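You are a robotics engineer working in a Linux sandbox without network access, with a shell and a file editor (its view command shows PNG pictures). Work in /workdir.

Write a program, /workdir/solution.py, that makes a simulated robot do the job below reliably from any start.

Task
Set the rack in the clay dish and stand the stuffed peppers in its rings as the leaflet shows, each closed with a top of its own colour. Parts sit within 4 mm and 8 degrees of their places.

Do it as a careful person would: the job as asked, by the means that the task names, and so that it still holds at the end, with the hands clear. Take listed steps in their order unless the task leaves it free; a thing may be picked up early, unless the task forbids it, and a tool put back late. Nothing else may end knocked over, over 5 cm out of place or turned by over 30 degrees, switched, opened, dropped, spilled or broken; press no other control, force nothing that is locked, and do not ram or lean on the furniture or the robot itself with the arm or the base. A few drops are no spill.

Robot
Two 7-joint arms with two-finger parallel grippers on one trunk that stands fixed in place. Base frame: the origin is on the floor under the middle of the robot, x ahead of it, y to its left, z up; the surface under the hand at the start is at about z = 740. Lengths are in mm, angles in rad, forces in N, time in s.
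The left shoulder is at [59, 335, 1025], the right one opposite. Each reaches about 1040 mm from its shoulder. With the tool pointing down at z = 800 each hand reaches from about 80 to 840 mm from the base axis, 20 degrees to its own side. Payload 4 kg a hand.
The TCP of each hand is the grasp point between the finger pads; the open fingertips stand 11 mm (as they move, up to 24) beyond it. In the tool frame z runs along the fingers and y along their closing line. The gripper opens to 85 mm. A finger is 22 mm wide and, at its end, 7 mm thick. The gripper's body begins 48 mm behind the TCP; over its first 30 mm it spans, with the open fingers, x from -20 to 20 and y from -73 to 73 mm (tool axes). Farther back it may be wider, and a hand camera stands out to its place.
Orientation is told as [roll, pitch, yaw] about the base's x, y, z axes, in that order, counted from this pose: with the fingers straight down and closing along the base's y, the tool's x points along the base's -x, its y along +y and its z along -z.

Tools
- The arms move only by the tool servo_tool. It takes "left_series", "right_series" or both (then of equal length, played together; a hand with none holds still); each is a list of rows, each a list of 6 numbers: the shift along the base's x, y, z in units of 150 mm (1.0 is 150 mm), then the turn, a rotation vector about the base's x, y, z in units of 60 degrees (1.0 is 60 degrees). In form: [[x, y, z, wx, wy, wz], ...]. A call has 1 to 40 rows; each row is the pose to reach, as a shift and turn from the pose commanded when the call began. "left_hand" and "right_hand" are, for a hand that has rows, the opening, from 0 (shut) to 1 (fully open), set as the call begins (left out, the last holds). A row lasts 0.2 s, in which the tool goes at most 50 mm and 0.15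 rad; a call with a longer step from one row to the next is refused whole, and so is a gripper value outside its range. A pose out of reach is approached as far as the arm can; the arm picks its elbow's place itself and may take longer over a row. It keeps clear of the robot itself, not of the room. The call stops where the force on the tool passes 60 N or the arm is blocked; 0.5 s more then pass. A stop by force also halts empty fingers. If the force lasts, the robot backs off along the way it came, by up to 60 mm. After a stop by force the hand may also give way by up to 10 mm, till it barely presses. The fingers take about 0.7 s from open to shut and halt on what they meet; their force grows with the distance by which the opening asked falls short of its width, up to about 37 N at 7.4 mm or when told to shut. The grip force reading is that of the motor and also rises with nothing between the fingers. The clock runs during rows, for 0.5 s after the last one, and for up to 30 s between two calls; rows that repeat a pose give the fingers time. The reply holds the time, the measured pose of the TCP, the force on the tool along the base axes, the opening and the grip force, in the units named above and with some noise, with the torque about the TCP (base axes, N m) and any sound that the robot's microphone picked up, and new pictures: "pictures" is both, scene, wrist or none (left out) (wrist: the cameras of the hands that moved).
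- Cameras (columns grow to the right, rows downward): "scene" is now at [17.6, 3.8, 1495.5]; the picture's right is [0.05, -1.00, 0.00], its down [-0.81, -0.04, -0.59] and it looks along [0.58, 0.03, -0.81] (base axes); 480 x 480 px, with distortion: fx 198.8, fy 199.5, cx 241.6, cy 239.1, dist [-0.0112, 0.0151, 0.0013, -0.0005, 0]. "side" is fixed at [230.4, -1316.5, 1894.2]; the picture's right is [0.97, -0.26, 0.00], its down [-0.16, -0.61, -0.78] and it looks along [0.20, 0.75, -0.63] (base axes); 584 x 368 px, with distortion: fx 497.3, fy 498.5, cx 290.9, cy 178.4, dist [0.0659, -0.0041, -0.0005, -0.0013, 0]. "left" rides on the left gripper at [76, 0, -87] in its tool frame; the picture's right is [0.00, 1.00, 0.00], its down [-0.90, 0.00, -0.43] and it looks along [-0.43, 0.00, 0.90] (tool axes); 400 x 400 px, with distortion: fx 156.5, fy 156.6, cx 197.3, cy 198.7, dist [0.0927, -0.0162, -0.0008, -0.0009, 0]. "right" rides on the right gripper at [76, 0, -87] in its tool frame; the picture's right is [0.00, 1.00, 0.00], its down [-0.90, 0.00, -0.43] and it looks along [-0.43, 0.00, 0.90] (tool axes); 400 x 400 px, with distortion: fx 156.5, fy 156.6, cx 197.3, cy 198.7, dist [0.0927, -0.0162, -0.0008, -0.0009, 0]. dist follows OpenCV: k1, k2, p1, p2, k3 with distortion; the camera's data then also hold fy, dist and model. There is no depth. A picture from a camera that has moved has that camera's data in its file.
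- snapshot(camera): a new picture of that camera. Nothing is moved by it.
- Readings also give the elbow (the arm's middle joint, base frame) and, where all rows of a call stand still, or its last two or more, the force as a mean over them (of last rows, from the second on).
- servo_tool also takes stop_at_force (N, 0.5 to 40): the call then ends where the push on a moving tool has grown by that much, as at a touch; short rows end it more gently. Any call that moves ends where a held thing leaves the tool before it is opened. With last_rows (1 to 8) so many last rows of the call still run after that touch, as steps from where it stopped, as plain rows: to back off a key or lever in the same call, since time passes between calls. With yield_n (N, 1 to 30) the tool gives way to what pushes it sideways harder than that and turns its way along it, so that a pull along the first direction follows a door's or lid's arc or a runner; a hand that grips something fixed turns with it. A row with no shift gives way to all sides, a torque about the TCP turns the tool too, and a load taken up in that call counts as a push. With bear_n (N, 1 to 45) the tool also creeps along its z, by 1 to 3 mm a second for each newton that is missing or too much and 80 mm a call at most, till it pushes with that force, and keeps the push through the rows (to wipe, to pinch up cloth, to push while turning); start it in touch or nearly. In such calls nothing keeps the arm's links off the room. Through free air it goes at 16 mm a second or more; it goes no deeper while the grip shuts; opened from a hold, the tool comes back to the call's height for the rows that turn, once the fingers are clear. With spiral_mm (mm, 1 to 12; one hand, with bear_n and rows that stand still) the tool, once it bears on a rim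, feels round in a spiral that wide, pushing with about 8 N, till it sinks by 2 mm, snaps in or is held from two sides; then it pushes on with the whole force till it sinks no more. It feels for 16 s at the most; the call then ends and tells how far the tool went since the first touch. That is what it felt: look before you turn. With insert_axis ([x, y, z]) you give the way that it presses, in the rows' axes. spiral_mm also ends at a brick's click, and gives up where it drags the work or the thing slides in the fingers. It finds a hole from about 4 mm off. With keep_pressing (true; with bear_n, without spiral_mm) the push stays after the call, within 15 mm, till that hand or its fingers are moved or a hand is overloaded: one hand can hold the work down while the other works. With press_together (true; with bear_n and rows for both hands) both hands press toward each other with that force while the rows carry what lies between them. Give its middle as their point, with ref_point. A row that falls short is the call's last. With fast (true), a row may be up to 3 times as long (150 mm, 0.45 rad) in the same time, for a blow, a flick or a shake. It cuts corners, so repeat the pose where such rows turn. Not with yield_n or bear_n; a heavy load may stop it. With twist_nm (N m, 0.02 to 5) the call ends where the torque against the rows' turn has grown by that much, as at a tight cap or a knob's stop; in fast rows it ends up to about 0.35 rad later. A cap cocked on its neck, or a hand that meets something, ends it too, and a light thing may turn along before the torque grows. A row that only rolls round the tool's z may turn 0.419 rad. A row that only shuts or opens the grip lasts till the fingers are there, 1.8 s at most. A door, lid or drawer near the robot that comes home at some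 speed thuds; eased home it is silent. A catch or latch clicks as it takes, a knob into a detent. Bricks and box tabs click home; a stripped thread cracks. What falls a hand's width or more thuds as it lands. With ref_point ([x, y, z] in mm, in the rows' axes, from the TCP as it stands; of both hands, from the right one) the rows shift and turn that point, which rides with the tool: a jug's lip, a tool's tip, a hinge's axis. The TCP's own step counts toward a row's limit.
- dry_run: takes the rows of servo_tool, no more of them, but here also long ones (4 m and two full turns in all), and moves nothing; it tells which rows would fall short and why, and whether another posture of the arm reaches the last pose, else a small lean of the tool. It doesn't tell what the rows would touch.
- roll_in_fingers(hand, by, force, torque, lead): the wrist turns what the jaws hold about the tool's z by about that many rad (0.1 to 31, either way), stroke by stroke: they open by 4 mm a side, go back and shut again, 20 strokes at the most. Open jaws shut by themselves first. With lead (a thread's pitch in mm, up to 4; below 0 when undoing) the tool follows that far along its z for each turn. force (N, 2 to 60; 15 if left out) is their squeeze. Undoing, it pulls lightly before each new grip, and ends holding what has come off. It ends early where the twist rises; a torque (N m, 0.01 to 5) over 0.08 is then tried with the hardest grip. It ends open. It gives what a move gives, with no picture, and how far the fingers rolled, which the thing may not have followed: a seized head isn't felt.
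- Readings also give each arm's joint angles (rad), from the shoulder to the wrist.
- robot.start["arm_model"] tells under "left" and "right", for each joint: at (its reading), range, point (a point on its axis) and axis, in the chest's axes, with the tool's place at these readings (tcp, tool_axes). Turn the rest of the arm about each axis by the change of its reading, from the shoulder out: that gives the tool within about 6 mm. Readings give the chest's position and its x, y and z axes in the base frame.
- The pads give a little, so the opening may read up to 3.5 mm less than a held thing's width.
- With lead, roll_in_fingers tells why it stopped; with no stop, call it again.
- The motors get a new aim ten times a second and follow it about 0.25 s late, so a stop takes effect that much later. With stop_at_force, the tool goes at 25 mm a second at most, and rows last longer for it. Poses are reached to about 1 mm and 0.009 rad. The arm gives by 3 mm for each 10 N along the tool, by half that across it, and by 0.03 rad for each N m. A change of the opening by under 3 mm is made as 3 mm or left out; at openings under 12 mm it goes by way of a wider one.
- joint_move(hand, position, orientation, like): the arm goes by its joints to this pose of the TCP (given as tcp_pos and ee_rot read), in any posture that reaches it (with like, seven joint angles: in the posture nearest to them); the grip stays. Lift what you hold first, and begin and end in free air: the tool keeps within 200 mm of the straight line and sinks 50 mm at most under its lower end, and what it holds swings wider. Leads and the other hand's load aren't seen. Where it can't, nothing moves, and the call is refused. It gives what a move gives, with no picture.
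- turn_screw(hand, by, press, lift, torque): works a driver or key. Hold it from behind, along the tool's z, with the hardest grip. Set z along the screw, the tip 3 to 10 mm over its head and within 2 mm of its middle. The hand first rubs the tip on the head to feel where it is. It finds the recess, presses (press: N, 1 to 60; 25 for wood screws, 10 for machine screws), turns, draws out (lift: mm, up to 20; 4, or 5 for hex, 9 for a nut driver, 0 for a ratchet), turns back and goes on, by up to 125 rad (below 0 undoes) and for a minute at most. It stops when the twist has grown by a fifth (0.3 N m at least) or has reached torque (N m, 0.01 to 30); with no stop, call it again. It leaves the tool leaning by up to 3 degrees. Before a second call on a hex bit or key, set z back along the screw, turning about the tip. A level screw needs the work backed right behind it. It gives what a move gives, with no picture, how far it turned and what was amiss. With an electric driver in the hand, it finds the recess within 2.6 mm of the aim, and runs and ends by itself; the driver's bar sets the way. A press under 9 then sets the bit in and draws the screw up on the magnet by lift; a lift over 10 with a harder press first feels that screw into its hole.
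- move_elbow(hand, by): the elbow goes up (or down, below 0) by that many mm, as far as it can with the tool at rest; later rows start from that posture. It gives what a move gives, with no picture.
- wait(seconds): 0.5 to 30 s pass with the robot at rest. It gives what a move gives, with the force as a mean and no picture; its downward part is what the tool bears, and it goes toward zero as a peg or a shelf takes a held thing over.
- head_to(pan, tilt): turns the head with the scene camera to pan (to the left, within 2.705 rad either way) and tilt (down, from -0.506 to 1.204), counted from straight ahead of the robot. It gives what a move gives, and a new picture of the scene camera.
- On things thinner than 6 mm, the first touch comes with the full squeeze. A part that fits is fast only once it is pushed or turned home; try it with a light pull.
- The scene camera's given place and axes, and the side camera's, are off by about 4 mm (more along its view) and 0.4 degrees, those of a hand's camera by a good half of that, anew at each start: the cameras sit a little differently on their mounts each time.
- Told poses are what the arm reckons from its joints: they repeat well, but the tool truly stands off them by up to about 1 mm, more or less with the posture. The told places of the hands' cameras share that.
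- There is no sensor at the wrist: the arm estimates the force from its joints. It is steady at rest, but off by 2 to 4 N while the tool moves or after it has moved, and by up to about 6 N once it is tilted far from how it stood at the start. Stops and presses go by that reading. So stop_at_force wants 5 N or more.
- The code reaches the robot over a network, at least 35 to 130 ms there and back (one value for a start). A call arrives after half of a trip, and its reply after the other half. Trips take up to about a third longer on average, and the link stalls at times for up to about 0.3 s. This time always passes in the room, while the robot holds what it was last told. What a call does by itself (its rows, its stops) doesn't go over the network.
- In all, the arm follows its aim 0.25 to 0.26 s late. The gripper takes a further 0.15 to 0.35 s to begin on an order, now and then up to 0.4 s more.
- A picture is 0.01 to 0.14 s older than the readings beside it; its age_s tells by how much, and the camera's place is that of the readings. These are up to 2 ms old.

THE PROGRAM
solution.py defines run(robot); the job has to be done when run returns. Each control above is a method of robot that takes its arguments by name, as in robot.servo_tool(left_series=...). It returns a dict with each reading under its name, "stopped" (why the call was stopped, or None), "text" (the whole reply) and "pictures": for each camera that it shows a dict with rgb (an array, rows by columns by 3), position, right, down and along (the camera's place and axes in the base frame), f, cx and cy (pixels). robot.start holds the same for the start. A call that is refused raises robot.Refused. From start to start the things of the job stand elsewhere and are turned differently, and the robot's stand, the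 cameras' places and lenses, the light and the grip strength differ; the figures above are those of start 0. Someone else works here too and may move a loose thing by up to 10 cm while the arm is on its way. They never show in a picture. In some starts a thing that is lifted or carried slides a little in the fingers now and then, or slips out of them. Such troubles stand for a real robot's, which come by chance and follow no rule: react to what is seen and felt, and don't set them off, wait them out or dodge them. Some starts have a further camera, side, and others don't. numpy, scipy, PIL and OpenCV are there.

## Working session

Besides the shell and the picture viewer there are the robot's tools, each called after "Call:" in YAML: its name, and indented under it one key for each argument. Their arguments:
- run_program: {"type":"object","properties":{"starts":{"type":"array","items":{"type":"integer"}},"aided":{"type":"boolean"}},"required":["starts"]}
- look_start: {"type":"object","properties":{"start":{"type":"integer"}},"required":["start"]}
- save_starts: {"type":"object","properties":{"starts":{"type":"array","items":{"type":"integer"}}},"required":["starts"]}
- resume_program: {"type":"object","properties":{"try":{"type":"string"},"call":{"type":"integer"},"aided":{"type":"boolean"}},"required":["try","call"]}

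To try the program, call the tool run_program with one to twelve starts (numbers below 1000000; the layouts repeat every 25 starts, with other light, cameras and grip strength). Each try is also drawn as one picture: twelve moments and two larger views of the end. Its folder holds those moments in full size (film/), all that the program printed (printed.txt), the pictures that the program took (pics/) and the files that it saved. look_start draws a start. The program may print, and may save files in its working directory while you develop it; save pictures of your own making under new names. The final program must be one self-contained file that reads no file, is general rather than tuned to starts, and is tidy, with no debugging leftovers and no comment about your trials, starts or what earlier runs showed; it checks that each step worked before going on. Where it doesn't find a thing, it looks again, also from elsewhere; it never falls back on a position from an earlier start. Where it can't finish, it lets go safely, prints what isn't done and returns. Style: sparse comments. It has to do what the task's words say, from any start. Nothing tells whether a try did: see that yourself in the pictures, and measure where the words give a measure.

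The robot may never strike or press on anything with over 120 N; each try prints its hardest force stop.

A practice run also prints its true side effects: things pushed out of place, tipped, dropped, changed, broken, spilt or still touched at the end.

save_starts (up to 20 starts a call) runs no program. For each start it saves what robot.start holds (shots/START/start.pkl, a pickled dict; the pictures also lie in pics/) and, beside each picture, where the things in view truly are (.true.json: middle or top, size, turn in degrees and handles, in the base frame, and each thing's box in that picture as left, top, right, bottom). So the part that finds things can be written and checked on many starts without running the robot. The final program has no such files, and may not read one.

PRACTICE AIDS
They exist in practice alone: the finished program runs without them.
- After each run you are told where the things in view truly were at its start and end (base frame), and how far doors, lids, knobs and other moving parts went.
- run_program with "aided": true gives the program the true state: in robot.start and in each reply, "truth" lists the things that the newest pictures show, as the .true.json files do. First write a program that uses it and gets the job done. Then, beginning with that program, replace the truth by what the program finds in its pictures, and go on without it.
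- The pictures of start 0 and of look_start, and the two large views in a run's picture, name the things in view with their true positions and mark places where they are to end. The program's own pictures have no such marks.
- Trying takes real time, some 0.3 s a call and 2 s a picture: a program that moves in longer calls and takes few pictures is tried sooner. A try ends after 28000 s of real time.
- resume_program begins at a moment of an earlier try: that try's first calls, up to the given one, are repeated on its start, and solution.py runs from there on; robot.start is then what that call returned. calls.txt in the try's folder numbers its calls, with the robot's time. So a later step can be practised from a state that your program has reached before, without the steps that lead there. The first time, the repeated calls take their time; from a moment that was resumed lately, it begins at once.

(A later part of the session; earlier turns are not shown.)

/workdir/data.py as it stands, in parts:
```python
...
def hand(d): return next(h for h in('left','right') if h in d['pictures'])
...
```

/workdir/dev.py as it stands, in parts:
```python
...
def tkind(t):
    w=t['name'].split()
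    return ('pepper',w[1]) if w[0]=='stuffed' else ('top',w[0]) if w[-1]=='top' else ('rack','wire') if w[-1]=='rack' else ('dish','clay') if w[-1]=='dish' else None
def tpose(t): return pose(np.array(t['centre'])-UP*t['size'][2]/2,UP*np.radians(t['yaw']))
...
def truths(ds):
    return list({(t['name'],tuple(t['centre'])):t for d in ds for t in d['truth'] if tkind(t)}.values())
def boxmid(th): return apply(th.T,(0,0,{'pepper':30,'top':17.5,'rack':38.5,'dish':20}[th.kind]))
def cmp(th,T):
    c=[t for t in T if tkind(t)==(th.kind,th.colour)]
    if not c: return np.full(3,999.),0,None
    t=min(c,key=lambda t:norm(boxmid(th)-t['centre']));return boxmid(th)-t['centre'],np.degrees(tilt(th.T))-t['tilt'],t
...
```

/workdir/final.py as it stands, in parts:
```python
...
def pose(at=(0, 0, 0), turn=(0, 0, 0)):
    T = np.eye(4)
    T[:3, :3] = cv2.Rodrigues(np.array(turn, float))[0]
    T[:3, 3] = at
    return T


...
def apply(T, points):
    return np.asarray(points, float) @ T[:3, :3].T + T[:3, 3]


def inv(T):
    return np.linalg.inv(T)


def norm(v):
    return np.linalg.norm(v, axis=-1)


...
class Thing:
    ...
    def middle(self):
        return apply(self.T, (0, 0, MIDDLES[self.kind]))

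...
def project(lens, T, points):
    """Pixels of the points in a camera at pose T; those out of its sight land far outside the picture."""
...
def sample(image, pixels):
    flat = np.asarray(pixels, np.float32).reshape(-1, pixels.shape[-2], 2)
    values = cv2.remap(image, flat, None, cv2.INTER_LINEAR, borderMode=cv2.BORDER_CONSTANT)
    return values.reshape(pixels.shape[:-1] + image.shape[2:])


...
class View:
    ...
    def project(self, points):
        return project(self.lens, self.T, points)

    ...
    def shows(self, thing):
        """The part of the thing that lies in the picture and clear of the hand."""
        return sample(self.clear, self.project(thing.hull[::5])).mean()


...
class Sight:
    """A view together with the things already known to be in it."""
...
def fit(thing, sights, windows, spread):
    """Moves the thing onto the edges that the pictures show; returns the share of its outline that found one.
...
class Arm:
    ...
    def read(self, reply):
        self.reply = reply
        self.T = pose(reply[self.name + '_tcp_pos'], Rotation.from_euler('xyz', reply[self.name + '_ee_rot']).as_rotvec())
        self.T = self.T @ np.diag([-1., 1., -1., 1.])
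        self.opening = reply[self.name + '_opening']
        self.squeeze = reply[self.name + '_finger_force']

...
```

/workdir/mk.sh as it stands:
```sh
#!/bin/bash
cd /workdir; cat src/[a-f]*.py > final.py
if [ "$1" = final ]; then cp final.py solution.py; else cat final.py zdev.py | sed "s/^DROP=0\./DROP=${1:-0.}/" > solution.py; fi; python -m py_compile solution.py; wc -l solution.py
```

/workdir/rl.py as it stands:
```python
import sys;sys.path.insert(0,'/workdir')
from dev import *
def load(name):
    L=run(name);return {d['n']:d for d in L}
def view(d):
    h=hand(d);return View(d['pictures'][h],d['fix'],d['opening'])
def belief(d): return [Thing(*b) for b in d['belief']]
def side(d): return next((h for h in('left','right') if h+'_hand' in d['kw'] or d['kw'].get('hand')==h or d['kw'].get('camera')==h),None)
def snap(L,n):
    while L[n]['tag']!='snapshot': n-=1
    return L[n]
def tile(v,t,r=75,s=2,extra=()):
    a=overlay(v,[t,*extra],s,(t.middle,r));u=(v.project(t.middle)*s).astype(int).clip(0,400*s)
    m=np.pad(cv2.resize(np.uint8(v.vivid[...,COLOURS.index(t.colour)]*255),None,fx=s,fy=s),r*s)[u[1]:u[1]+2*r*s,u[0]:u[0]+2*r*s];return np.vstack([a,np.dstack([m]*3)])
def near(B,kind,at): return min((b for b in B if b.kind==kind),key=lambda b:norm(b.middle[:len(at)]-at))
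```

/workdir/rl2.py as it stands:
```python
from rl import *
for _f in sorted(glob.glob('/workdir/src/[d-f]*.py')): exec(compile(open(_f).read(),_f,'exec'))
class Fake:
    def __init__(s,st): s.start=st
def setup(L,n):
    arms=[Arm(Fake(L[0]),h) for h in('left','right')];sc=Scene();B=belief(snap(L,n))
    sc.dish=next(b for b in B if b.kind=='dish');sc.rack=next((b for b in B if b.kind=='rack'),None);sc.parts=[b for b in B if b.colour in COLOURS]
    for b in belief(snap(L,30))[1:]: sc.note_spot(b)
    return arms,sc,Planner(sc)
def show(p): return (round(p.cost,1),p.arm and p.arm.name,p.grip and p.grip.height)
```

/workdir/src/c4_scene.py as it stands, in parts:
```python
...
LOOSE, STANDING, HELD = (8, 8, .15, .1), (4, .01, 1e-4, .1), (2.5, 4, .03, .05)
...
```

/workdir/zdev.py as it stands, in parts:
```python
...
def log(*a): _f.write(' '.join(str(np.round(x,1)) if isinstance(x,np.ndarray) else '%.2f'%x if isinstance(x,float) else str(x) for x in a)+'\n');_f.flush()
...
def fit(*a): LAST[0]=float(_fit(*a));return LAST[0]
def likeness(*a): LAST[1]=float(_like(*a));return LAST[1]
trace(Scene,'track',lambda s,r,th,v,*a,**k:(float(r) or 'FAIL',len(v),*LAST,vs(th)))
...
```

Call:
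run_program:
  starts: [2,7,10,1,4,6,8,11]
  aided: true

```text
start 2: the program crashed; ended at 29 s after 15 calls; force stops 0; side effects: none; picture: runs/015_start2/film.png
truly, at the start (base frame, mm): clay dish middle [650.0, 75.0, 772.0], turned -90.0 degrees; pepper rack middle [733.0, 363.0, 790.0], turned -90.0 degrees; stuffed yellow pepper middle [643.0, -210.0, 782.0], turned -90.0 degrees; yellow pepper top middle [557.0, 266.0, 769.0], turned 81.0 degrees; stuffed red pepper middle [654.0, -96.0, 782.0], turned -94.0 degrees; red pepper top middle [597.0, -380.0, 757.0], turned 96.0 degrees; stuffed red pepper middle [769.0, -332.0, 782.0], turned -1.0 degrees; red pepper top middle [502.0, 348.0, 762.0], turned 68.0 degrees; stuffed green pepper middle [725.0, -125.0, 782.0], turned 21.0 degrees; green pepper top middle [502.0, -278.0, 760.0], turned -46.0 degrees; stuffed green pepper middle [685.0, -329.0, 782.0], turned -170.0 degrees; green pepper top middle [475.0, -188.0, 757.0], turned -21.0 degrees; stuffed green pepper middle [705.0, -239.0, 782.0], turned 1.0 degrees; green pepper top middle [505.0, 471.0, 763.0], turned 87.0 degrees; stuffed green pepper middle [831.0, -217.0, 782.0], turned -16.0 degrees; green pepper top middle [792.0, -80.0, 769.0], turned -7.0 degrees
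truly, at the end (base frame, mm): clay dish middle [650.0, 75.0, 772.0], turned -90.0 degrees; pepper rack middle [733.0, 363.0, 790.0], turned -90.0 degrees; stuffed yellow pepper middle [643.0, -210.0, 782.0], turned -90.0 degrees; yellow pepper top middle [557.0, 266.0, 769.0], turned 81.0 degrees; stuffed red pepper middle [654.0, -96.0, 782.0], turned -94.0 degrees; red pepper top middle [597.0, -380.0, 757.0], turned 96.0 degrees; stuffed red pepper middle [769.0, -332.0, 782.0], turned -1.0 degrees; red pepper top middle [502.0, 348.0, 762.0], turned 68.0 degrees; stuffed green pepper middle [725.0, -125.0, 782.0], turned 21.0 degrees; green pepper top middle [502.0, -278.0, 760.0], turned -46.0 degrees; stuffed green pepper middle [685.0, -329.0, 782.0], turned -170.0 degrees; green pepper top middle [475.0, -188.0, 757.0], turned -21.0 degrees; stuffed green pepper middle [705.0, -239.0, 782.0], turned 1.0 degrees; green pepper top middle [505.0, 471.0, 763.0], turned 87.0 degrees; stuffed green pepper middle [831.0, -217.0, 782.0], turned -16.0 degrees; green pepper top middle [792.0, -80.0, 769.0], turned -7.0 degrees
Traceback (most recent call last):
  File "solution.py", line 1480, in run
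    try: JOB[0].run()
         ~~~~~~~~~~^^
  File "solution.py", line 1396, in run
    action()
    ~~~~~~^^
  File "solution.py", line 1164, in wake
    self.survey(views)
    ~~~~~~~~~~~^^^^^^^
  File "solution.py", line 1184, in survey
    scene.update(views, .62)
    ~~~~~~~~~~~~^^^^^^^^^^^^
  File "solution.py", line 1446, in g
    r=f(s,*a,**k);m=fmt(s,r,*a,**k)
  File "solution.py", line 794, in update
    self.level(part, views)
    ~~~~~~~~~~^^^^^^^^^^^^^
  File "solution.py", line 749, in level
    self.track(thing, views)
    ~~~~~~~~~~^^^^^^^^^^^^^^
  File "solution.py", line 1446, in g
    r=f(s,*a,**k);m=fmt(s,r,*a,**k)
  File "solution.py", line 721, in track
    mark = .4 * mark + .6 * likeness(trial, sights, any_shade=len(sights) == 1)
                            ~~~~~~~~^^^^^^^^^^^^^^^^^^^^^^^^^^^^^^^^^^^^^^^^^^^
TypeError: likeness() got an unexpected keyword argument 'any_shade'

start 7: the program crashed; ended at 29 s after 15 calls; force stops 0; side effects: none; picture: runs/015_start7/film.png
truly, at the start (base frame, mm): clay dish middle [650.0, 75.0, 772.0], turned -90.0 degrees; pepper rack middle [782.0, 409.0, 784.0], turned -179.0 degrees; stuffed yellow pepper middle [643.0, -210.0, 782.0], turned -90.0 degrees; yellow pepper top middle [535.0, 333.0, 769.0], turned -54.0 degrees; stuffed red pepper middle [643.0, -125.0, 782.0], turned -53.0 degrees; red pepper top middle [532.0, -354.0, 763.0], turned 168.0 degrees; stuffed red pepper middle [719.0, -326.0, 782.0], turned -89.0 degrees; red pepper top middle [469.0, 245.0, 757.0], turned 15.0 degrees; stuffed green pepper middle [821.0, -326.0, 782.0], turned 5.0 degrees; green pepper top middle [481.0, -60.0, 757.0], turned -63.0 degrees; stuffed green pepper middle [643.0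, -295.0, 782.0], turned 58.0 degrees; green pepper top middle [488.0, -249.0, 757.0], turned 37.0 degrees; stuffed green pepper middle [725.0, -210.0, 782.0], turned 95.0 degrees; green pepper top middle [491.0, 447.0, 757.0], turned -161.0 degrees; stuffed green pepper middle [839.0, -253.0, 782.0], turned -123.0 degrees; green pepper top middle [813.0, -153.0, 769.0], turned -31.0 degrees
truly, at the end (base frame, mm): clay dish middle [650.0, 75.0, 772.0], turned -90.0 degrees; pepper rack middle [782.0, 409.0, 784.0], turned -179.0 degrees; stuffed yellow pepper middle [643.0, -210.0, 782.0], turned -90.0 degrees; yellow pepper top middle [535.0, 333.0, 769.0], turned -54.0 degrees; stuffed red pepper middle [643.0, -125.0, 782.0], turned -53.0 degrees; red pepper top middle [532.0, -354.0, 763.0], turned 168.0 degrees; stuffed red pepper middle [719.0, -326.0, 782.0], turned -89.0 degrees; red pepper top middle [469.0, 245.0, 757.0], turned 15.0 degrees; stuffed green pepper middle [821.0, -326.0, 782.0], turned 5.0 degrees; green pepper top middle [481.0, -60.0, 757.0], turned -63.0 degrees; stuffed green pepper middle [643.0, -295.0, 782.0], turned 58.0 degrees; green pepper top middle [488.0, -249.0, 757.0], turned 37.0 degrees; stuffed green pepper middle [725.0, -210.0, 782.0], turned 95.0 degrees; green pepper top middle [491.0, 447.0, 757.0], turned -161.0 degrees; stuffed green pepper middle [839.0, -253.0, 782.0], turned -123.0 degrees; green pepper top middle [813.0, -153.0, 769.0], turned -31.0 degrees
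Traceback (most recent call last):
  File "solution.py", line 1480, in run
    try: JOB[0].run()
         ~~~~~~~~~~^^
  File "solution.py", line 1396, in run
    action()
    ~~~~~~^^
  File "solution.py", line 1164, in wake
    self.survey(views)
    ~~~~~~~~~~~^^^^^^^
  File "solution.py", line 1184, in survey
    scene.update(views, .62)
    ~~~~~~~~~~~~^^^^^^^^^^^^
  File "solution.py", line 1446, in g
    r=f(s,*a,**k);m=fmt(s,r,*a,**k)
  File "solution.py", line 794, in update
    self.level(part, views)
    ~~~~~~~~~~^^^^^^^^^^^^^
  File "solution.py", line 749, in level
    self.track(thing, views)
    ~~~~~~~~~~^^^^^^^^^^^^^^
  File "solution.py", line 1446, in g
    r=f(s,*a,**k);m=fmt(s,r,*a,**k)
  File "solution.py", line 721, in track
    mark = .4 * mark + .6 * likeness(trial, sights, any_shade=len(sights) == 1)
                            ~~~~~~~~^^^^^^^^^^^^^^^^^^^^^^^^^^^^^^^^^^^^^^^^^^^
TypeError: likeness() got an unexpected keyword argument 'any_shade'

start 10: the program crashed; ended at 28 s after 15 calls; force stops 0; side effects: none; picture: runs/015_start10/film.png
truly, at the start (base frame, mm): clay dish middle [673.0, -32.0, 772.0], turned -8.0 degrees; pepper rack middle [747.0, 284.0, 790.0], turned 89.0 degrees; stuffed yellow pepper middle [643.0, -310.0, 782.0], turned -90.0 degrees; yellow pepper top middle [558.0, 266.0, 769.0], turned 37.0 degrees; stuffed red pepper middle [643.0, -225.0, 782.0], turned -53.0 degrees; red pepper top middle [500.0, -420.0, 760.0], turned 15.0 degrees; stuffed red pepper middle [771.0, -401.0, 782.0], turned 44.0 degrees; red pepper top middle [496.0, 189.0, 757.0], turned 63.0 degrees; stuffed green pepper middle [725.0, -225.0, 782.0], turned 21.0 degrees; green pepper top middle [483.0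, -196.0, 757.0], turned -104.0 degrees; stuffed green pepper middle [643.0, -395.0, 782.0], turned 58.0 degrees; green pepper top middle [612.0, -478.0, 757.0], turned -152.0 degrees; stuffed green pepper middle [725.0, -310.0, 782.0], turned 95.0 degrees; green pepper top middle [503.0, 349.0, 762.0], turned -115.0 degrees; stuffed green pepper middle [807.0, -310.0, 782.0], turned 132.0 degrees; green pepper top middle [801.0, -195.0, 769.0], turned -180.0 degrees
truly, at the end (base frame, mm): clay dish middle [673.0, -32.0, 772.0], turned -8.0 degrees; pepper rack middle [747.0, 284.0, 790.0], turned 89.0 degrees; stuffed yellow pepper middle [643.0, -310.0, 782.0], turned -90.0 degrees; yellow pepper top middle [558.0, 266.0, 769.0], turned 37.0 degrees; stuffed red pepper middle [643.0, -225.0, 782.0], turned -53.0 degrees; red pepper top middle [500.0, -420.0, 760.0], turned 15.0 degrees; stuffed red pepper middle [771.0, -401.0, 782.0], turned 44.0 degrees; red pepper top middle [496.0, 189.0, 757.0], turned 63.0 degrees; stuffed green pepper middle [725.0, -225.0, 782.0], turned 21.0 degrees; green pepper top middle [483.0, -196.0, 757.0], turned -104.0 degrees; stuffed green pepper middle [643.0, -395.0, 782.0], turned 58.0 degrees; green pepper top middle [612.0, -478.0, 757.0], turned -152.0 degrees; stuffed green pepper middle [725.0, -310.0, 782.0], turned 95.0 degrees; green pepper top middle [503.0, 349.0, 762.0], turned -115.0 degrees; stuffed green pepper middle [807.0, -310.0, 782.0], turned 132.0 degrees; green pepper top middle [801.0, -195.0, 769.0], turned -180.0 degrees
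Traceback (most recent call last):
  File "solution.py", line 1480, in run
    try: JOB[0].run()
         ~~~~~~~~~~^^
  File "solution.py", line 1396, in run
    action()
    ~~~~~~^^
  File "solution.py", line 1164, in wake
    self.survey(views)
    ~~~~~~~~~~~^^^^^^^
  File "solution.py", line 1184, in survey
    scene.update(views, .62)
    ~~~~~~~~~~~~^^^^^^^^^^^^
  File "solution.py", line 1446, in g
    r=f(s,*a,**k);m=fmt(s,r,*a,**k)
  File "solution.py", line 794, in update
    self.level(part, views)
    ~~~~~~~~~~^^^^^^^^^^^^^
  File "solution.py", line 749, in level
    self.track(thing, views)
    ~~~~~~~~~~^^^^^^^^^^^^^^
  File "solution.py", line 1446, in g
    r=f(s,*a,**k);m=fmt(s,r,*a,**k)
  File "solution.py", line 721, in track
    mark = .4 * mark + .6 * likeness(trial, sights, any_shade=len(sights) == 1)
                            ~~~~~~~~^^^^^^^^^^^^^^^^^^^^^^^^^^^^^^^^^^^^^^^^^^^
TypeError: likeness() got an unexpected keyword argument 'any_shade'

start 1: the program crashed; ended at 29 s after 15 calls; force stops 0; side effects: none; picture: runs/015_start1/film.png
truly, at the start (base frame, mm): clay dish middle [650.0, 125.0, 772.0], turned -90.0 degrees; pepper rack middle [733.0, 413.0, 790.0], turned -90.0 degrees; stuffed yellow pepper middle [643.0, -160.0, 782.0], turned -90.0 degrees; yellow pepper top middle [497.0, 425.0, 757.0], turned -2.0 degrees; stuffed red pepper middle [643.0, -75.0, 782.0], turned -53.0 degrees; red pepper top middle [479.0, -216.0, 757.0], turned 120.0 degrees; stuffed red pepper middle [743.0, -242.0, 782.0], turned -117.0 degrees; red pepper top middle [577.0, 371.0, 769.0], turned 153.0 degrees; stuffed green pepper middle [725.0, -75.0, 782.0], turned 21.0 degrees; green pepper top middle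 [468.0, -132.0, 757.0], turned 59.0 degrees; stuffed green pepper middle [643.0, -245.0, 782.0], turned 58.0 degrees; green pepper top middle [537.0, -141.0, 769.0], turned -105.0 degrees; stuffed green pepper middle [746.0, -155.0, 782.0], turned -122.0 degrees; green pepper top middle [506.0, 513.0, 763.0], turned -26.0 degrees; stuffed green pepper middle [835.0, -191.0, 782.0], turned 124.0 degrees; green pepper top middle [807.0, -75.0, 769.0], turned -132.0 degrees
truly, at the end (base frame, mm): clay dish middle [650.0, 125.0, 772.0], turned -90.0 degrees; pepper rack middle [733.0, 413.0, 790.0], turned -90.0 degrees; stuffed yellow pepper middle [643.0, -160.0, 782.0], turned -90.0 degrees; yellow pepper top middle [497.0, 425.0, 757.0], turned -2.0 degrees; stuffed red pepper middle [643.0, -75.0, 782.0], turned -53.0 degrees; red pepper top middle [479.0, -216.0, 757.0], turned 120.0 degrees; stuffed red pepper middle [743.0, -242.0, 782.0], turned -117.0 degrees; red pepper top middle [577.0, 371.0, 769.0], turned 153.0 degrees; stuffed green pepper middle [725.0, -75.0, 782.0], turned 21.0 degrees; green pepper top middle [468.0, -132.0, 757.0], turned 59.0 degrees; stuffed green pepper middle [643.0, -245.0, 782.0], turned 58.0 degrees; green pepper top middle [537.0, -141.0, 769.0], turned -105.0 degrees; stuffed green pepper middle [746.0, -155.0, 782.0], turned -122.0 degrees; green pepper top middle [506.0, 513.0, 763.0], turned -26.0 degrees; stuffed green pepper middle [835.0, -191.0, 782.0], turned 124.0 degrees; green pepper top middle [807.0, -75.0, 769.0], turned -132.0 degrees
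Traceback (most recent call last):
  File "solution.py", line 1480, in run
    try: JOB[0].run()
         ~~~~~~~~~~^^
  File "solution.py", line 1396, in run
    action()
    ~~~~~~^^
  File "solution.py", line 1164, in wake
    self.survey(views)
    ~~~~~~~~~~~^^^^^^^
  File "solution.py", line 1184, in survey
    scene.update(views, .62)
    ~~~~~~~~~~~~^^^^^^^^^^^^
  File "solution.py", line 1446, in g
    r=f(s,*a,**k);m=fmt(s,r,*a,**k)
  File "solution.py", line 794, in update
    self.level(part, views)
    ~~~~~~~~~~^^^^^^^^^^^^^
  File "solution.py", line 749, in level
    self.track(thing, views)
    ~~~~~~~~~~^^^^^^^^^^^^^^
  File "solution.py", line 1446, in g
    r=f(s,*a,**k);m=fmt(s,r,*a,**k)
  File "solution.py", line 721, in track
    mark = .4 * mark + .6 * likeness(trial, sights, any_shade=len(sights) == 1)
                            ~~~~~~~~^^^^^^^^^^^^^^^^^^^^^^^^^^^^^^^^^^^^^^^^^^^
TypeError: likeness() got an unexpected keyword argument 'any_shade'

start 4: the program crashed; ended at 31 s after 15 calls; force stops 0; side effects: none; picture: runs/015_start4/film.png
truly, at the start (base frame, mm): clay dish middle [651.0, 60.0, 772.0], turned -174.0 degrees; pepper rack middle [733.0, 313.0, 790.0], turned -90.0 degrees; stuffed yellow pepper middle [643.0, -260.0, 782.0], turned -90.0 degrees; yellow pepper top middle [471.0, 164.0, 757.0], turned 2.0 degrees; stuffed red pepper middle [643.0, -175.0, 782.0], turned -53.0 degrees; red pepper top middle [498.0, -392.0, 760.0], turned 69.0 degrees; stuffed red pepper middle [685.0, -358.0, 782.0], turned -143.0 degrees; red pepper top middle [553.0, 366.0, 769.0], turned -27.0 degrees; stuffed green pepper middle [725.0, -175.0, 782.0], turned 21.0 degrees; green pepper top middle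 [531.0, -182.0, 769.0], turned 96.0 degrees; stuffed green pepper middle [807.0, -381.0, 782.0], turned -126.0 degrees; green pepper top middle [468.0, -311.0, 757.0], turned -147.0 degrees; stuffed green pepper middle [725.0, -260.0, 782.0], turned 95.0 degrees; green pepper top middle [475.0, 261.0, 757.0], turned -51.0 degrees; stuffed green pepper middle [827.0, -291.0, 782.0], turned 168.0 degrees; green pepper top middle [807.0, -175.0, 769.0], turned -132.0 degrees
truly, at the end (base frame, mm): clay dish middle [651.0, 60.0, 772.0], turned -174.0 degrees; pepper rack middle [733.0, 313.0, 790.0], turned -90.0 degrees; stuffed yellow pepper middle [643.0, -260.0, 782.0], turned -90.0 degrees; yellow pepper top middle [471.0, 164.0, 757.0], turned 2.0 degrees; stuffed red pepper middle [643.0, -175.0, 782.0], turned -53.0 degrees; red pepper top middle [498.0, -392.0, 760.0], turned 69.0 degrees; stuffed red pepper middle [685.0, -358.0, 782.0], turned -143.0 degrees; red pepper top middle [553.0, 366.0, 769.0], turned -27.0 degrees; stuffed green pepper middle [725.0, -175.0, 782.0], turned 21.0 degrees; green pepper top middle [531.0, -182.0, 769.0], turned 96.0 degrees; stuffed green pepper middle [807.0, -381.0, 782.0], turned -126.0 degrees; green pepper top middle [468.0, -311.0, 757.0], turned -147.0 degrees; stuffed green pepper middle [725.0, -260.0, 782.0], turned 95.0 degrees; green pepper top middle [475.0, 261.0, 757.0], turned -51.0 degrees; stuffed green pepper middle [827.0, -291.0, 782.0], turned 168.0 degrees; green pepper top middle [807.0, -175.0, 769.0], turned -132.0 degrees
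Traceback (most recent call last):
  File "solution.py", line 1480, in run
    try: JOB[0].run()
         ~~~~~~~~~~^^
  File "solution.py", line 1396, in run
    action()
    ~~~~~~^^
  File "solution.py", line 1164, in wake
    self.survey(views)
    ~~~~~~~~~~~^^^^^^^
  File "solution.py", line 1184, in survey
    scene.update(views, .62)
    ~~~~~~~~~~~~^^^^^^^^^^^^
  File "solution.py", line 1446, in g
    r=f(s,*a,**k);m=fmt(s,r,*a,**k)
  File "solution.py", line 794, in update
    self.level(part, views)
    ~~~~~~~~~~^^^^^^^^^^^^^
  File "solution.py", line 749, in level
    self.track(thing, views)
    ~~~~~~~~~~^^^^^^^^^^^^^^
  File "solution.py", line 1446, in g
    r=f(s,*a,**k);m=fmt(s,r,*a,**k)
  File "solution.py", line 721, in track
    mark = .4 * mark + .6 * likeness(trial, sights, any_shade=len(sights) == 1)
                            ~~~~~~~~^^^^^^^^^^^^^^^^^^^^^^^^^^^^^^^^^^^^^^^^^^^
TypeError: likeness() got an unexpected keyword argument 'any_shade'

start 6: the program crashed; ended at 28 s after 15 calls; force stops 0; side effects: none; picture: runs/015_start6/film.png
truly, at the start (base frame, mm): clay dish middle [650.0, 175.0, 772.0], turned -90.0 degrees; pepper rack middle [733.0, 463.0, 790.0], turned -90.0 degrees; stuffed yellow pepper middle [643.0, -110.0, 782.0], turned -90.0 degrees; yellow pepper top middle [489.0, 259.0, 757.0], turned 78.0 degrees; stuffed red pepper middle [643.0, -25.0, 782.0], turned -53.0 degrees; red pepper top middle [611.0, -269.0, 757.0], turned 166.0 degrees; stuffed red pepper middle [767.0, -219.0, 782.0], turned -98.0 degrees; red pepper top middle [526.0, 545.0, 769.0], turned 80.0 degrees; stuffed green pepper middle [725.0, -25.0, 782.0], turned 21.0 degrees; green pepper top middle [502.0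, -144.0, 760.0], turned -55.0 degrees; stuffed green pepper middle [685.0, -202.0, 782.0], turned 100.0 degrees; green pepper top middle [525.0, -230.0, 769.0], turned 93.0 degrees; stuffed green pepper middle [725.0, -110.0, 782.0], turned 95.0 degrees; green pepper top middle [483.0, 397.0, 757.0], turned 169.0 degrees; stuffed green pepper middle [832.0, -129.0, 782.0], turned 142.0 degrees; green pepper top middle [807.0, -25.0, 769.0], turned -132.0 degrees
truly, at the end (base frame, mm): clay dish middle [650.0, 175.0, 772.0], turned -90.0 degrees; pepper rack middle [733.0, 463.0, 790.0], turned -90.0 degrees; stuffed yellow pepper middle [643.0, -110.0, 782.0], turned -90.0 degrees; yellow pepper top middle [489.0, 259.0, 757.0], turned 78.0 degrees; stuffed red pepper middle [643.0, -25.0, 782.0], turned -53.0 degrees; red pepper top middle [611.0, -269.0, 757.0], turned 166.0 degrees; stuffed red pepper middle [767.0, -219.0, 782.0], turned -98.0 degrees; red pepper top middle [526.0, 545.0, 769.0], turned 80.0 degrees; stuffed green pepper middle [725.0, -25.0, 782.0], turned 21.0 degrees; green pepper top middle [502.0, -144.0, 760.0], turned -55.0 degrees; stuffed green pepper middle [685.0, -202.0, 782.0], turned 100.0 degrees; green pepper top middle [525.0, -230.0, 769.0], turned 93.0 degrees; stuffed green pepper middle [725.0, -110.0, 782.0], turned 95.0 degrees; green pepper top middle [483.0, 397.0, 757.0], turned 169.0 degrees; stuffed green pepper middle [832.0, -129.0, 782.0], turned 142.0 degrees; green pepper top middle [807.0, -25.0, 769.0], turned -132.0 degrees
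Traceback (most recent call last):
  File "solution.py", line 1480, in run
    try: JOB[0].run()
         ~~~~~~~~~~^^
  File "solution.py", line 1396, in run
    action()
    ~~~~~~^^
  File "solution.py", line 1164, in wake
    self.survey(views)
    ~~~~~~~~~~~^^^^^^^
  File "solution.py", line 1184, in survey
    scene.update(views, .62)
    ~~~~~~~~~~~~^^^^^^^^^^^^
  File "solution.py", line 1446, in g
    r=f(s,*a,**k);m=fmt(s,r,*a,**k)
  File "solution.py", line 794, in update
    self.level(part, views)
    ~~~~~~~~~~^^^^^^^^^^^^^
  File "solution.py", line 749, in level
    self.track(thing, views)
    ~~~~~~~~~~^^^^^^^^^^^^^^
  File "solution.py", line 1446, in g
    r=f(s,*a,**k);m=fmt(s,r,*a,**k)
  File "solution.py", line 721, in track
    mark = .4 * mark + .6 * likeness(trial, sights, any_shade=len(sights) == 1)
                            ~~~~~~~~^^^^^^^^^^^^^^^^^^^^^^^^^^^^^^^^^^^^^^^^^^^
TypeError: likeness() got an unexpected keyword argument 'any_shade'

start 8: the program crashed; ended at 28 s after 15 calls; force stops 0; side effects: none; picture: runs/015_start8/film.png
truly, at the start (base frame, mm): clay dish middle [653.0, 139.0, 772.0], turned 1.0 degrees; pepper rack middle [733.0, 463.0, 790.0], turned -90.0 degrees; stuffed yellow pepper middle [643.0, -110.0, 782.0], turned -90.0 degrees; yellow pepper top middle [577.0, 337.0, 769.0], turned 69.0 degrees; stuffed red pepper middle [643.0, -25.0, 782.0], turned -53.0 degrees; red pepper top middle [501.0, -198.0, 760.0], turned 148.0 degrees; stuffed red pepper middle [715.0, -237.0, 782.0], turned 89.0 degrees; red pepper top middle [498.0, 382.0, 757.0], turned -97.0 degrees; stuffed green pepper middle [832.0, -129.0, 782.0], turned 162.0 degrees; green pepper top middle [465.0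, 110.0, 757.0], turned 78.0 degrees; stuffed green pepper middle [643.0, -195.0, 782.0], turned 58.0 degrees; green pepper top middle [501.0, -76.0, 762.0], turned 118.0 degrees; stuffed green pepper middle [731.0, -146.0, 782.0], turned -80.0 degrees; green pepper top middle [507.0, 520.0, 763.0], turned 5.0 degrees; stuffed green pepper middle [809.0, -19.0, 782.0], turned -3.0 degrees; green pepper top middle [816.0, -238.0, 769.0], turned 67.0 degrees
truly, at the end (base frame, mm): clay dish middle [653.0, 139.0, 772.0], turned 1.0 degrees; pepper rack middle [733.0, 463.0, 790.0], turned -90.0 degrees; stuffed yellow pepper middle [643.0, -110.0, 782.0], turned -90.0 degrees; yellow pepper top middle [577.0, 337.0, 769.0], turned 69.0 degrees; stuffed red pepper middle [643.0, -25.0, 782.0], turned -53.0 degrees; red pepper top middle [501.0, -198.0, 760.0], turned 148.0 degrees; stuffed red pepper middle [715.0, -237.0, 782.0], turned 89.0 degrees; red pepper top middle [498.0, 382.0, 757.0], turned -97.0 degrees; stuffed green pepper middle [832.0, -129.0, 782.0], turned 162.0 degrees; green pepper top middle [465.0, 110.0, 757.0], turned 78.0 degrees; stuffed green pepper middle [643.0, -195.0, 782.0], turned 58.0 degrees; green pepper top middle [501.0, -76.0, 762.0], turned 118.0 degrees; stuffed green pepper middle [731.0, -146.0, 782.0], turned -80.0 degrees; green pepper top middle [507.0, 520.0, 763.0], turned 5.0 degrees; stuffed green pepper middle [809.0, -19.0, 782.0], turned -3.0 degrees; green pepper top middle [816.0, -238.0, 769.0], turned 67.0 degrees
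Traceback (most recent call last):
  File "solution.py", line 1480, in run
    try: JOB[0].run()
         ~~~~~~~~~~^^
  File "solution.py", line 1396, in run
    action()
    ~~~~~~^^
  File "solution.py", line 1164, in wake
    self.survey(views)
    ~~~~~~~~~~~^^^^^^^
  File "solution.py", line 1184, in survey
    scene.update(views, .62)
    ~~~~~~~~~~~~^^^^^^^^^^^^
  File "solution.py", line 1446, in g
    r=f(s,*a,**k);m=fmt(s,r,*a,**k)
  File "solution.py", line 794, in update
    self.level(part, views)
    ~~~~~~~~~~^^^^^^^^^^^^^
  File "solution.py", line 749, in level
    self.track(thing, views)
    ~~~~~~~~~~^^^^^^^^^^^^^^
  File "solution.py", line 1446, in g
    r=f(s,*a,**k);m=fmt(s,r,*a,**k)
  File "solution.py", line 721, in track
    mark = .4 * mark + .6 * likeness(trial, sights, any_shade=len(sights) == 1)
                            ~~~~~~~~^^^^^^^^^^^^^^^^^^^^^^^^^^^^^^^^^^^^^^^^^^^
TypeError: likeness() got an unexpected keyword argument 'any_shade'

start 11: the program crashed; ended at 31 s after 15 calls; force stops 0; side effects: none; picture: runs/015_start11/film.png
truly, at the start (base frame, mm): clay dish middle [650.0, 175.0, 772.0], turned -90.0 degrees; pepper rack middle [733.0, 463.0, 790.0], turned -90.0 degrees; stuffed yellow pepper middle [643.0, -110.0, 782.0], turned -90.0 degrees; yellow pepper top middle [526.0, 351.0, 769.0], turned -96.0 degrees; stuffed red pepper middle [649.0, 1.0, 782.0], turned 172.0 degrees; red pepper top middle [502.0, -182.0, 760.0], turned -23.0 degrees; stuffed red pepper middle [725.0, -195.0, 782.0], turned -16.0 degrees; red pepper top middle [502.0, 505.0, 762.0], turned -113.0 degrees; stuffed green pepper middle [725.0, -25.0, 782.0], turned 21.0 degrees; green pepper top middle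 [475.0, 183.0, 757.0], turned 157.0 degrees; stuffed green pepper middle [638.0, -218.0, 782.0], turned -113.0 degrees; green pepper top middle [482.0, -6.0, 757.0], turned -168.0 degrees; stuffed green pepper middle [725.0, -110.0, 782.0], turned 95.0 degrees; green pepper top middle [585.0, 577.0, 769.0], turned 161.0 degrees; stuffed green pepper middle [844.0, -206.0, 782.0], turned -102.0 degrees; green pepper top middle [816.0, -44.0, 769.0], turned -54.0 degrees
truly, at the end (base frame, mm): clay dish middle [650.0, 175.0, 772.0], turned -90.0 degrees; pepper rack middle [733.0, 463.0, 790.0], turned -90.0 degrees; stuffed yellow pepper middle [643.0, -110.0, 782.0], turned -90.0 degrees; yellow pepper top middle [526.0, 351.0, 769.0], turned -96.0 degrees; stuffed red pepper middle [649.0, 1.0, 782.0], turned 172.0 degrees; red pepper top middle [502.0, -182.0, 760.0], turned -23.0 degrees; stuffed red pepper middle [725.0, -195.0, 782.0], turned -16.0 degrees; red pepper top middle [502.0, 505.0, 762.0], turned -113.0 degrees; stuffed green pepper middle [725.0, -25.0, 782.0], turned 21.0 degrees; green pepper top middle [475.0, 183.0, 757.0], turned 157.0 degrees; stuffed green pepper middle [638.0, -218.0, 782.0], turned -113.0 degrees; green pepper top middle [482.0, -6.0, 757.0], turned -168.0 degrees; stuffed green pepper middle [725.0, -110.0, 782.0], turned 95.0 degrees; green pepper top middle [585.0, 577.0, 769.0], turned 161.0 degrees; stuffed green pepper middle [844.0, -206.0, 782.0], turned -102.0 degrees; green pepper top middle [816.0, -44.0, 769.0], turned -54.0 degrees
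Traceback (most recent call last):
  File "solution.py", line 1480, in run
    try: JOB[0].run()
         ~~~~~~~~~~^^
  File "solution.py", line 1396, in run
    action()
    ~~~~~~^^
  File "solution.py", line 1164, in wake
    self.survey(views)
    ~~~~~~~~~~~^^^^^^^
  File "solution.py", line 1184, in survey
    scene.update(views, .62)
    ~~~~~~~~~~~~^^^^^^^^^^^^
  File "solution.py", line 1446, in g
    r=f(s,*a,**k);m=fmt(s,r,*a,**k)
  File "solution.py", line 794, in update
    self.level(part, views)
    ~~~~~~~~~~^^^^^^^^^^^^^
  File "solution.py", line 749, in level
    self.track(thing, views)
    ~~~~~~~~~~^^^^^^^^^^^^^^
  File "solution.py", line 1446, in g
    r=f(s,*a,**k);m=fmt(s,r,*a,**k)
  File "solution.py", line 721, in track
    mark = .4 * mark + .6 * likeness(trial, sights, any_shade=len(sights) == 1)
                            ~~~~~~~~^^^^^^^^^^^^^^^^^^^^^^^^^^^^^^^^^^^^^^^^^^^
TypeError: likeness() got an unexpected keyword argument 'any_shade'
```

```bash
cd /workdir && sed -i 's/def likeness(\*a): LAST\[1\]=float(_like(\*a))/def likeness(*a,**k): LAST[1]=float(_like(*a,**k))/' zdev.py && ./mk.sh && rm -rf runs/015_*
```

```text
1482 solution.py
```

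Call:
run_program:
  starts: [2,7]
  aided: true

```text
start 2: the program ran to its end; ended at 800 s after 528 calls; force stops 0; side effects: none; picture: runs/016_start2/film.png
truly, at the start (base frame, mm): clay dish middle [650.0, 75.0, 772.0], turned -90.0 degrees; pepper rack middle [733.0, 363.0, 790.0], turned -90.0 degrees; stuffed yellow pepper middle [643.0, -210.0, 782.0], turned -90.0 degrees; yellow pepper top middle [557.0, 266.0, 769.0], turned 81.0 degrees; stuffed red pepper middle [654.0, -96.0, 782.0], turned -94.0 degrees; red pepper top middle [597.0, -380.0, 757.0], turned 96.0 degrees; stuffed red pepper middle [769.0, -332.0, 782.0], turned -1.0 degrees; red pepper top middle [502.0, 348.0, 762.0], turned 68.0 degrees; stuffed green pepper middle [725.0, -125.0, 782.0], turned 21.0 degrees; green pepper top middle [502.0, -278.0, 760.0], turned -46.0 degrees; stuffed green pepper middle [685.0, -329.0, 782.0], turned -170.0 degrees; green pepper top middle [475.0, -188.0, 757.0], turned -21.0 degrees; stuffed green pepper middle [705.0, -239.0, 782.0], turned 1.0 degrees; green pepper top middle [505.0, 471.0, 763.0], turned 87.0 degrees; stuffed green pepper middle [831.0, -217.0, 782.0], turned -16.0 degrees; green pepper top middle [792.0, -80.0, 769.0], turned -7.0 degrees
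truly, at the end (base frame, mm): clay dish middle [650.0, 75.0, 772.0], turned -90.0 degrees; pepper rack middle [652.0, 75.0, 797.0], turned -90.0 degrees; stuffed yellow pepper middle [651.0, 74.0, 789.0], turned -114.0 degrees; yellow pepper top middle [651.0, 73.0, 830.0], turned 0.0 degrees; stuffed red pepper middle [650.0, 143.0, 789.0], turned 51.0 degrees; red pepper top middle [652.0, 7.0, 830.0], turned 179.0 degrees; stuffed red pepper middle [651.0, 8.0, 789.0], turned 82.0 degrees; red pepper top middle [651.0, 143.0, 830.0], turned -42.0 degrees; stuffed green pepper middle [591.0, 109.0, 789.0], turned 32.0 degrees; green pepper top middle [709.0, 40.0, 830.0], turned -157.0 degrees; stuffed green pepper middle [711.0, 109.0, 789.0], turned -101.0 degrees; green pepper top middle [594.0, 41.0, 830.0], turned 74.0 degrees; stuffed green pepper middle [594.0, 41.0, 789.0], turned 21.0 degrees; green pepper top middle [711.0, 109.0, 830.0], turned -68.0 degrees; stuffed green pepper middle [710.0, 41.0, 789.0], turned -6.0 degrees; green pepper top middle [591.0, 107.0, 830.0], turned 23.0 degrees
Looking again: the green top is not in the fingers.

start 7: the program ran to its end; ended at 793 s after 514 calls; force stops 0; side effects: none; picture: runs/016_start7/film.png
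truly, at the start (base frame, mm): clay dish middle [650.0, 75.0, 772.0], turned -90.0 degrees; pepper rack middle [782.0, 409.0, 784.0], turned -179.0 degrees; stuffed yellow pepper middle [643.0, -210.0, 782.0], turned -90.0 degrees; yellow pepper top middle [535.0, 333.0, 769.0], turned -54.0 degrees; stuffed red pepper middle [643.0, -125.0, 782.0], turned -53.0 degrees; red pepper top middle [532.0, -354.0, 763.0], turned 168.0 degrees; stuffed red pepper middle [719.0, -326.0, 782.0], turned -89.0 degrees; red pepper top middle [469.0, 245.0, 757.0], turned 15.0 degrees; stuffed green pepper middle [821.0, -326.0, 782.0], turned 5.0 degrees; green pepper top middle [481.0, -60.0, 757.0], turned -63.0 degrees; stuffed green pepper middle [643.0, -295.0, 782.0], turned 58.0 degrees; green pepper top middle [488.0, -249.0, 757.0], turned 37.0 degrees; stuffed green pepper middle [725.0, -210.0, 782.0], turned 95.0 degrees; green pepper top middle [491.0, 447.0, 757.0], turned -161.0 degrees; stuffed green pepper middle [839.0, -253.0, 782.0], turned -123.0 degrees; green pepper top middle [813.0, -153.0, 769.0], turned -31.0 degrees
truly, at the end (base frame, mm): clay dish middle [650.0, 75.0, 772.0], turned -90.0 degrees; pepper rack middle [652.0, 76.0, 797.0], turned 90.0 degrees; stuffed yellow pepper middle [652.0, 75.0, 789.0], turned -111.0 degrees; yellow pepper top middle [651.0, 74.0, 830.0], turned -166.0 degrees; stuffed red pepper middle [652.0, 9.0, 789.0], turned -20.0 degrees; red pepper top middle [652.0, 144.0, 830.0], turned -59.0 degrees; stuffed red pepper middle [651.0, 144.0, 789.0], turned 40.0 degrees; red pepper top middle [651.0, 9.0, 830.0], turned 93.0 degrees; stuffed green pepper middle [593.0, 42.0, 789.0], turned -23.0 degrees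; green pepper top middle [711.0, 109.0, 830.0], turned 14.0 degrees; stuffed green pepper middle [593.0, 110.0, 789.0], turned 59.0 degrees; green pepper top middle [593.0, 41.0, 830.0], turned 142.0 degrees; stuffed green pepper middle [712.0, 42.0, 789.0], turned 78.0 degrees; green pepper top middle [594.0, 109.0, 830.0], turned 175.0 degrees; stuffed green pepper middle [711.0, 109.0, 789.0], turned -118.0 degrees; green pepper top middle [713.0, 40.0, 830.0], turned -25.0 degrees
Looking again: the red pepper is not where it was.
```

```bash
cd /workdir; python ev.py 016; for r in 016_start2 016_start7; do awk -F'[][]' '$2>=17 && $2<=50' runs/$r/log.txt | grep -v -E "measure|plan|===" | cut -c1-110 | sed -n '1p;8,16p'; done
```

```text
016_start7 rack [2.  1.  6.5] max p-dish 3.1 p-rack 1.4 t-p 2.2 t-dish 3.8 tilt 0.0 z 830.0-830.0 end real 636.45 ['77']
016_start2 rack [2.  0.  6.5] max p-dish 3.2 p-rack 2.0 t-p 2.0 t-dish 3.2 tilt 0.0 z 830.0-830.0 end real 674.27 ['457']
mean [ 1.57  0.43 -0.43 -0.07  0.14 -0.71  1.71 -0.29] sd [0.9  0.86 0.9  0.75 0.74 0.7  1.11 1.09]
[21] track 0.90 3 0.90 0.81 clay dish at [652.  74. 772.] tilt 0 err [ 1.6 -1.4 -0. ] true tilt 0
[33] track 0.92 1 0.92 0.81 wire rack at [734. 362. 845.] tilt 0 err [ 1.3 -1.1  1.2] true tilt 0
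[36] track 0.92 1 0.92 0.81 wire rack at [651.  73. 910.] tilt 0 err [ 0.9 -1.4  1.3] true tilt 0
[36] track 0.83 1 0.83 0.81 clay dish at [652.  73. 772.] tilt 0 err [ 1.6 -2.5 -0. ] true tilt 0
[39] feel_to [-0.7 -0.4  0.4] None [0.6, -0.5, -0.5] 26.50 39.80
[40] feel_to [ 0.3 -0.8  4.6] touch [-0.6, -0.7, 0.9] 26.50 39.80
[47] track 0.82 3 0.82 0.81 wire rack at [653.  73. 798.] tilt 0 err [ 1.6 -1.8  1.3] true tilt 0
[47] track 0.83 3 0.83 0.81 wire rack at [653.  73. 798.] tilt 0 err [ 1.7 -1.8  0.5] true tilt 0
[47] track 0.89 3 0.89 0.81 clay dish at [652.  73. 772.] tilt 0 err [ 2.4 -2.1 -0. ] true tilt 0
[21] track 0.90 3 0.90 0.85 clay dish at [651.  75. 772.] tilt 0 err [ 0.6 -0.4 -0. ] true tilt 0
[35] track 0.87 1 0.87 0.85 wire rack at [651.  74. 889.] tilt 1 err [-0.1  0.3 -0. ] true tilt 0
[35] track 0.72 1 0.72 0.85 clay dish at [651.  73. 772.] tilt 0 err [ 0.7 -1.7 -0. ] true tilt 0
[37] feel_to [ 0.6  1.1 -0. ] None [0.8, -0.4, -0.2] 26.40 33.90
[38] feel_to [0.8 1.  3.7] touch [0.7, -1.3, 0.5] 26.40 33.50
[45] track 0.92 3 0.92 0.85 wire rack at [652.  75. 797.] tilt 0 err [-0.4 -0.6  0.3] true tilt 0
[45] track 0.92 3 0.92 0.85 wire rack at [652.  75. 797.] tilt 0 err [-0.4 -0.8  0.5] true tilt 0
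[45] track 0.95 3 0.95 0.85 clay dish at [650.  74. 772.] tilt 0 err [ 0.3 -1.3 -0. ] true tilt 0
```

```bash
cd /workdir && cat > /tmp/v13.py <<'E'
import glob,re,numpy as np
num=lambda s:np.array([float(x) for x in s.split()])
R=[]
for r in glob.glob('/workdir/runs/01[346]*/log.txt'):
    t=open(r).read().split('\n')
    for a,b in zip(t,t[1:]):
        m,n=(re.match(r'\[(\d+)\] feel_to \[(.*?)\] (\w+)',x) for x in(a,b))
        if m and n and int(n[1])==int(m[1])+1 and m[3]=='None': R.append(np.r_[num(m[2])[:2],num(n[2])[:2]])
R=np.array(R);print(len(R),R.std(0),R.mean(0))
for g in (0,.3,.5,.7,1): print(g,(R[:,2:]-g*R[:,:2]).std(0))
E
python - < /tmp/v13.py
```

```text
131 [0.46133277 0.51129997 0.56672077 0.58804297] [-0.21221374 -0.1480916   0.03969466 -0.05801527]
0 [0.56672077 0.58804297]
0.3 [0.48312534 0.48877955]
0.5 [0.44292738 0.44021452]
0.7 [0.41950622 0.41180871]
1 [0.42143904 0.41532751]
```

```bash
cd /workdir && cat > /tmp/v14.py <<'E'
from rl import *
np.set_printoptions(precision=2,suppress=True)
old=Sight.borders;MODE=[0,1.]
def borders(self,points,normals,colour,reach):
    p,n,o,w=old(self,points,normals,colour,reach)
    if MODE[0] and len(p):
        for _ in range(2):
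            s=np.linspace(-MODE[0],MODE[0],9);rgb=sample(self.view.rgb,self.view.project(p)[:,None]+(o[:,None]+s)[...,None]*n[:,None])**MODE[1]
            d=rgb[:,0]-rgb[:,-1];a=(((rgb-rgb[:,-1:])*d[:,None]).sum(2)/((d*d).sum(1)[:,None]+1e-3)).clip(0,1)
            o=o+(a[:,1:-1].sum(1)-3.5)*(s[1]-s[0])*.8
    return p,n,o,w
Sight.borders=borders
MODES=[(0,1),(2,1),(2,2.2),(1.5,1),(3,1)]
D={m:[] for m in MODES};P={m:[] for m in MODES}
for r in ('013_start0','014_start3','014_start9','014_start5','016_start2','014_start10','016_start7'):
    L=load(r);dd={m:[] for m in MODES};pp={m:[] for m in MODES}
    for n,d in L.items():
        if d['tag']!='snapshot' or not d.get('truth'): continue
        T={tkind(t)[0]:t for t in d['truth'] if tkind(t)}
        if 'dish' not in T or 'rack' not in T or abs(T['rack']['centre'][2]-797.5)>1.6 or norm(np.subtract(T['rack']['centre'],T['dish']['centre'])[:2])>6: continue
        v=view(d);B=belief(d)
        if len(B)<2 or B[1].kind!='rack' or B[1].T[2,3]>765: continue
        if v.shows(B[0])<.8 or norm(v.eye-B[0].middle)>330: continue
        if sum(norm((b.middle-B[0].middle)[:2])<100 for b in B[2:])>5: continue
        th=Thing('rack','wire',tpose(T['rack']));th.T[2,3]=759
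        fit(th,[Sight(v,[b for b in B if b is not B[1]])],(6,4,3,2),STANDING);e=(boxmid(th)-T['rack']['centre'])[:2]
        S=Sight(v,B[1:]);ps=[(b,Sight(v,[c for c in B if c is not b])) for b in B[2:] if b.kind=='pepper' and norm((b.middle-B[0].middle)[:2])<90 and b.T[2,3]<762 and v.shows(b)>.9]
        for m in MODES:
            MODE[:]=m;th=Thing('dish','clay',tpose(T['dish']));th.T[2,3]=752;fit(th,[S],(4,3,2),STANDING);dd[m].append((boxmid(th)-T['dish']['centre'])[:2]-e)
            for b,s in ps:
                th=Thing('pepper',b.colour,pose((*b.middle[:2],759)));fit(th,[s],(4,3,2),STANDING);pp[m].append(cmp(th,truths([d]))[0][:2]-e)
    print(r,len(dd[m]),[np.mean(dd[m],0).round(1).tolist() for m in MODES])
    for m in MODES: D[m].append(np.mean(dd[m],0));P[m]+=[x for x in pp[m] if norm(x)<8]
for m in MODES: print(m,'dish',np.mean(D[m],0),np.std(D[m],0),'pepper',np.mean(P[m],0),np.std(P[m],0),len(P[m]))
E
python - < /tmp/v14.py
```

```text
013_start0 12 [[1.0, -0.7], [1.2, -0.8], [1.0, -0.6], [1.2, -0.8], [1.6, -1.4]]
014_start3 10 [[1.2, -0.1], [1.1, -0.1], [0.9, -0.1], [1.2, -0.1], [1.8, -0.3]]
014_start9 12 [[0.7, 0.1], [0.7, -0.0], [0.4, 0.0], [0.7, 0.1], [0.7, 0.0]]
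014_start5 7 [[0.9, -1.5], [1.0, -1.6], [0.9, -1.4], [1.0, -1.7], [1.0, -2.1]]
016_start2 10 [[0.7, 0.3], [0.5, 0.1], [0.4, 0.0], [0.7, 0.3], [1.3, 0.4]]
014_start10 11 [[0.7, -1.5], [1.2, -1.0], [1.1, -0.7], [1.1, -1.1], [1.2, -1.4]]
016_start7 9 [[0.8, -0.4], [0.7, -0.4], [0.6, -0.2], [0.7, -0.4], [1.8, -1.1]]
(0, 1) dish [ 0.84 -0.53] [0.17 0.66] pepper [ 0.72 -0.14] [0.58 1.13] 108
(2, 1) dish [ 0.9  -0.54] [0.25 0.56] pepper [ 0.63 -0.02] [0.61 0.87] 108
(2, 2.2) dish [ 0.75 -0.42] [0.27 0.49] pepper [ 0.59 -0.03] [0.65 0.85] 108
(1.5, 1) dish [ 0.93 -0.54] [0.21 0.64] pepper [ 0.68 -0.05] [0.58 0.96] 108
(3, 1) dish [ 1.34 -0.83] [0.39 0.84] pepper [ 0.53 -0.13] [0.69 0.89] 108
```

```bash
cd /workdir && cat > /tmp/v15.py <<'E'
from rl2 import *
import re
np.set_printoptions(precision=2,suppress=True)
num=lambda s:np.array([float(x) for x in s.split()])
def told_tcp(d,h): return pose(d[h+'_tcp_pos'],Rotation.from_euler('xyz',d[h+'_ee_rot']).as_rotvec())@np.diag([-1.,1,-1,1])
R={'rack':[],'pepper':[],'top':[]}
for r in ('013_start0','014_start3','014_start9','014_start5','014_start2','014_start10','016_start2','016_start7'):
    L=load(r);txt=open(f'/workdir/runs/{r}/log.txt').read().split('\n');G={}
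    for l in txt:
        m=re.match(r'\[(\d+)\] track \S+ 1 .* (\w+) at \[(.*?)\] tilt (\d+) err \[(.*?)\]',l)
        if m: G.setdefault(int(m[1]),[]).append((m[2],num(m[3]),num(m[5])))
    for n,g in G.items():
        if len(g)<2 or g[0][0]==g[-1][0] or g[0][1][2]<840: continue
        kind=g[0][0];d=L[n];h=hand(d)
        m=next((m for m in range(n+1,n+8) if h+'_hand' in L[m]['kw']),None)
        if not m or any(L[k]['tag']=='snapshot' for k in range(n+1,m)) or L[m+2]['tag']!='snapshot': continue
        p=g[0][1]-g[0][2];p=np.array(min((t['centre'] for t in d['truth'] if tkind(t) and tkind(t)[0]==kind),key=lambda c:norm(c-p)))
        q=apply(told_tcp(L[m-1],h)@inv(d['T']),p);e=min((t['centre']-q for t in L[m+2]['truth'] if tkind(t) and tkind(t)[0]==kind),key=norm)
        tgt=g[-1][1] if kind!='pepper' else None
        if norm(e)<6: R[kind].append(np.r_[e,(g[-1][2]-g[0][2])[:2],g[0][2][:2],g[-1][2][:2]])
for k,x in R.items(): print(k,len(x),'mech xyz | target-inhand | inhand | target\n',np.mean(x,0),'\n',np.std(x,0))
E
python - < /tmp/v15.py
```

```text
rack 8 mech xyz | target-inhand | inhand | target
 [-0.01  0.57  0.24  0.85 -1.59  0.07 -0.19  0.92 -1.77] 
 [0.62 0.47 0.48 0.33 0.37 0.47 0.86 0.6  0.68]
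pepper 60 mech xyz | target-inhand | inhand | target
 [-0.18 -0.45 -0.2  -0.08  0.74 -0.35 -0.65 -0.42  0.1 ] 
 [0.54 0.59 0.37 0.83 1.03 0.76 1.12 0.71 1.19]
top 53 mech xyz | target-inhand | inhand | target
 [-0.23  0.04 -0.37  0.1  -0.44 -0.24  0.07 -0.14 -0.38] 
 [0.64 0.82 0.44 0.67 0.85 0.77 0.93 0.68 0.95]
```

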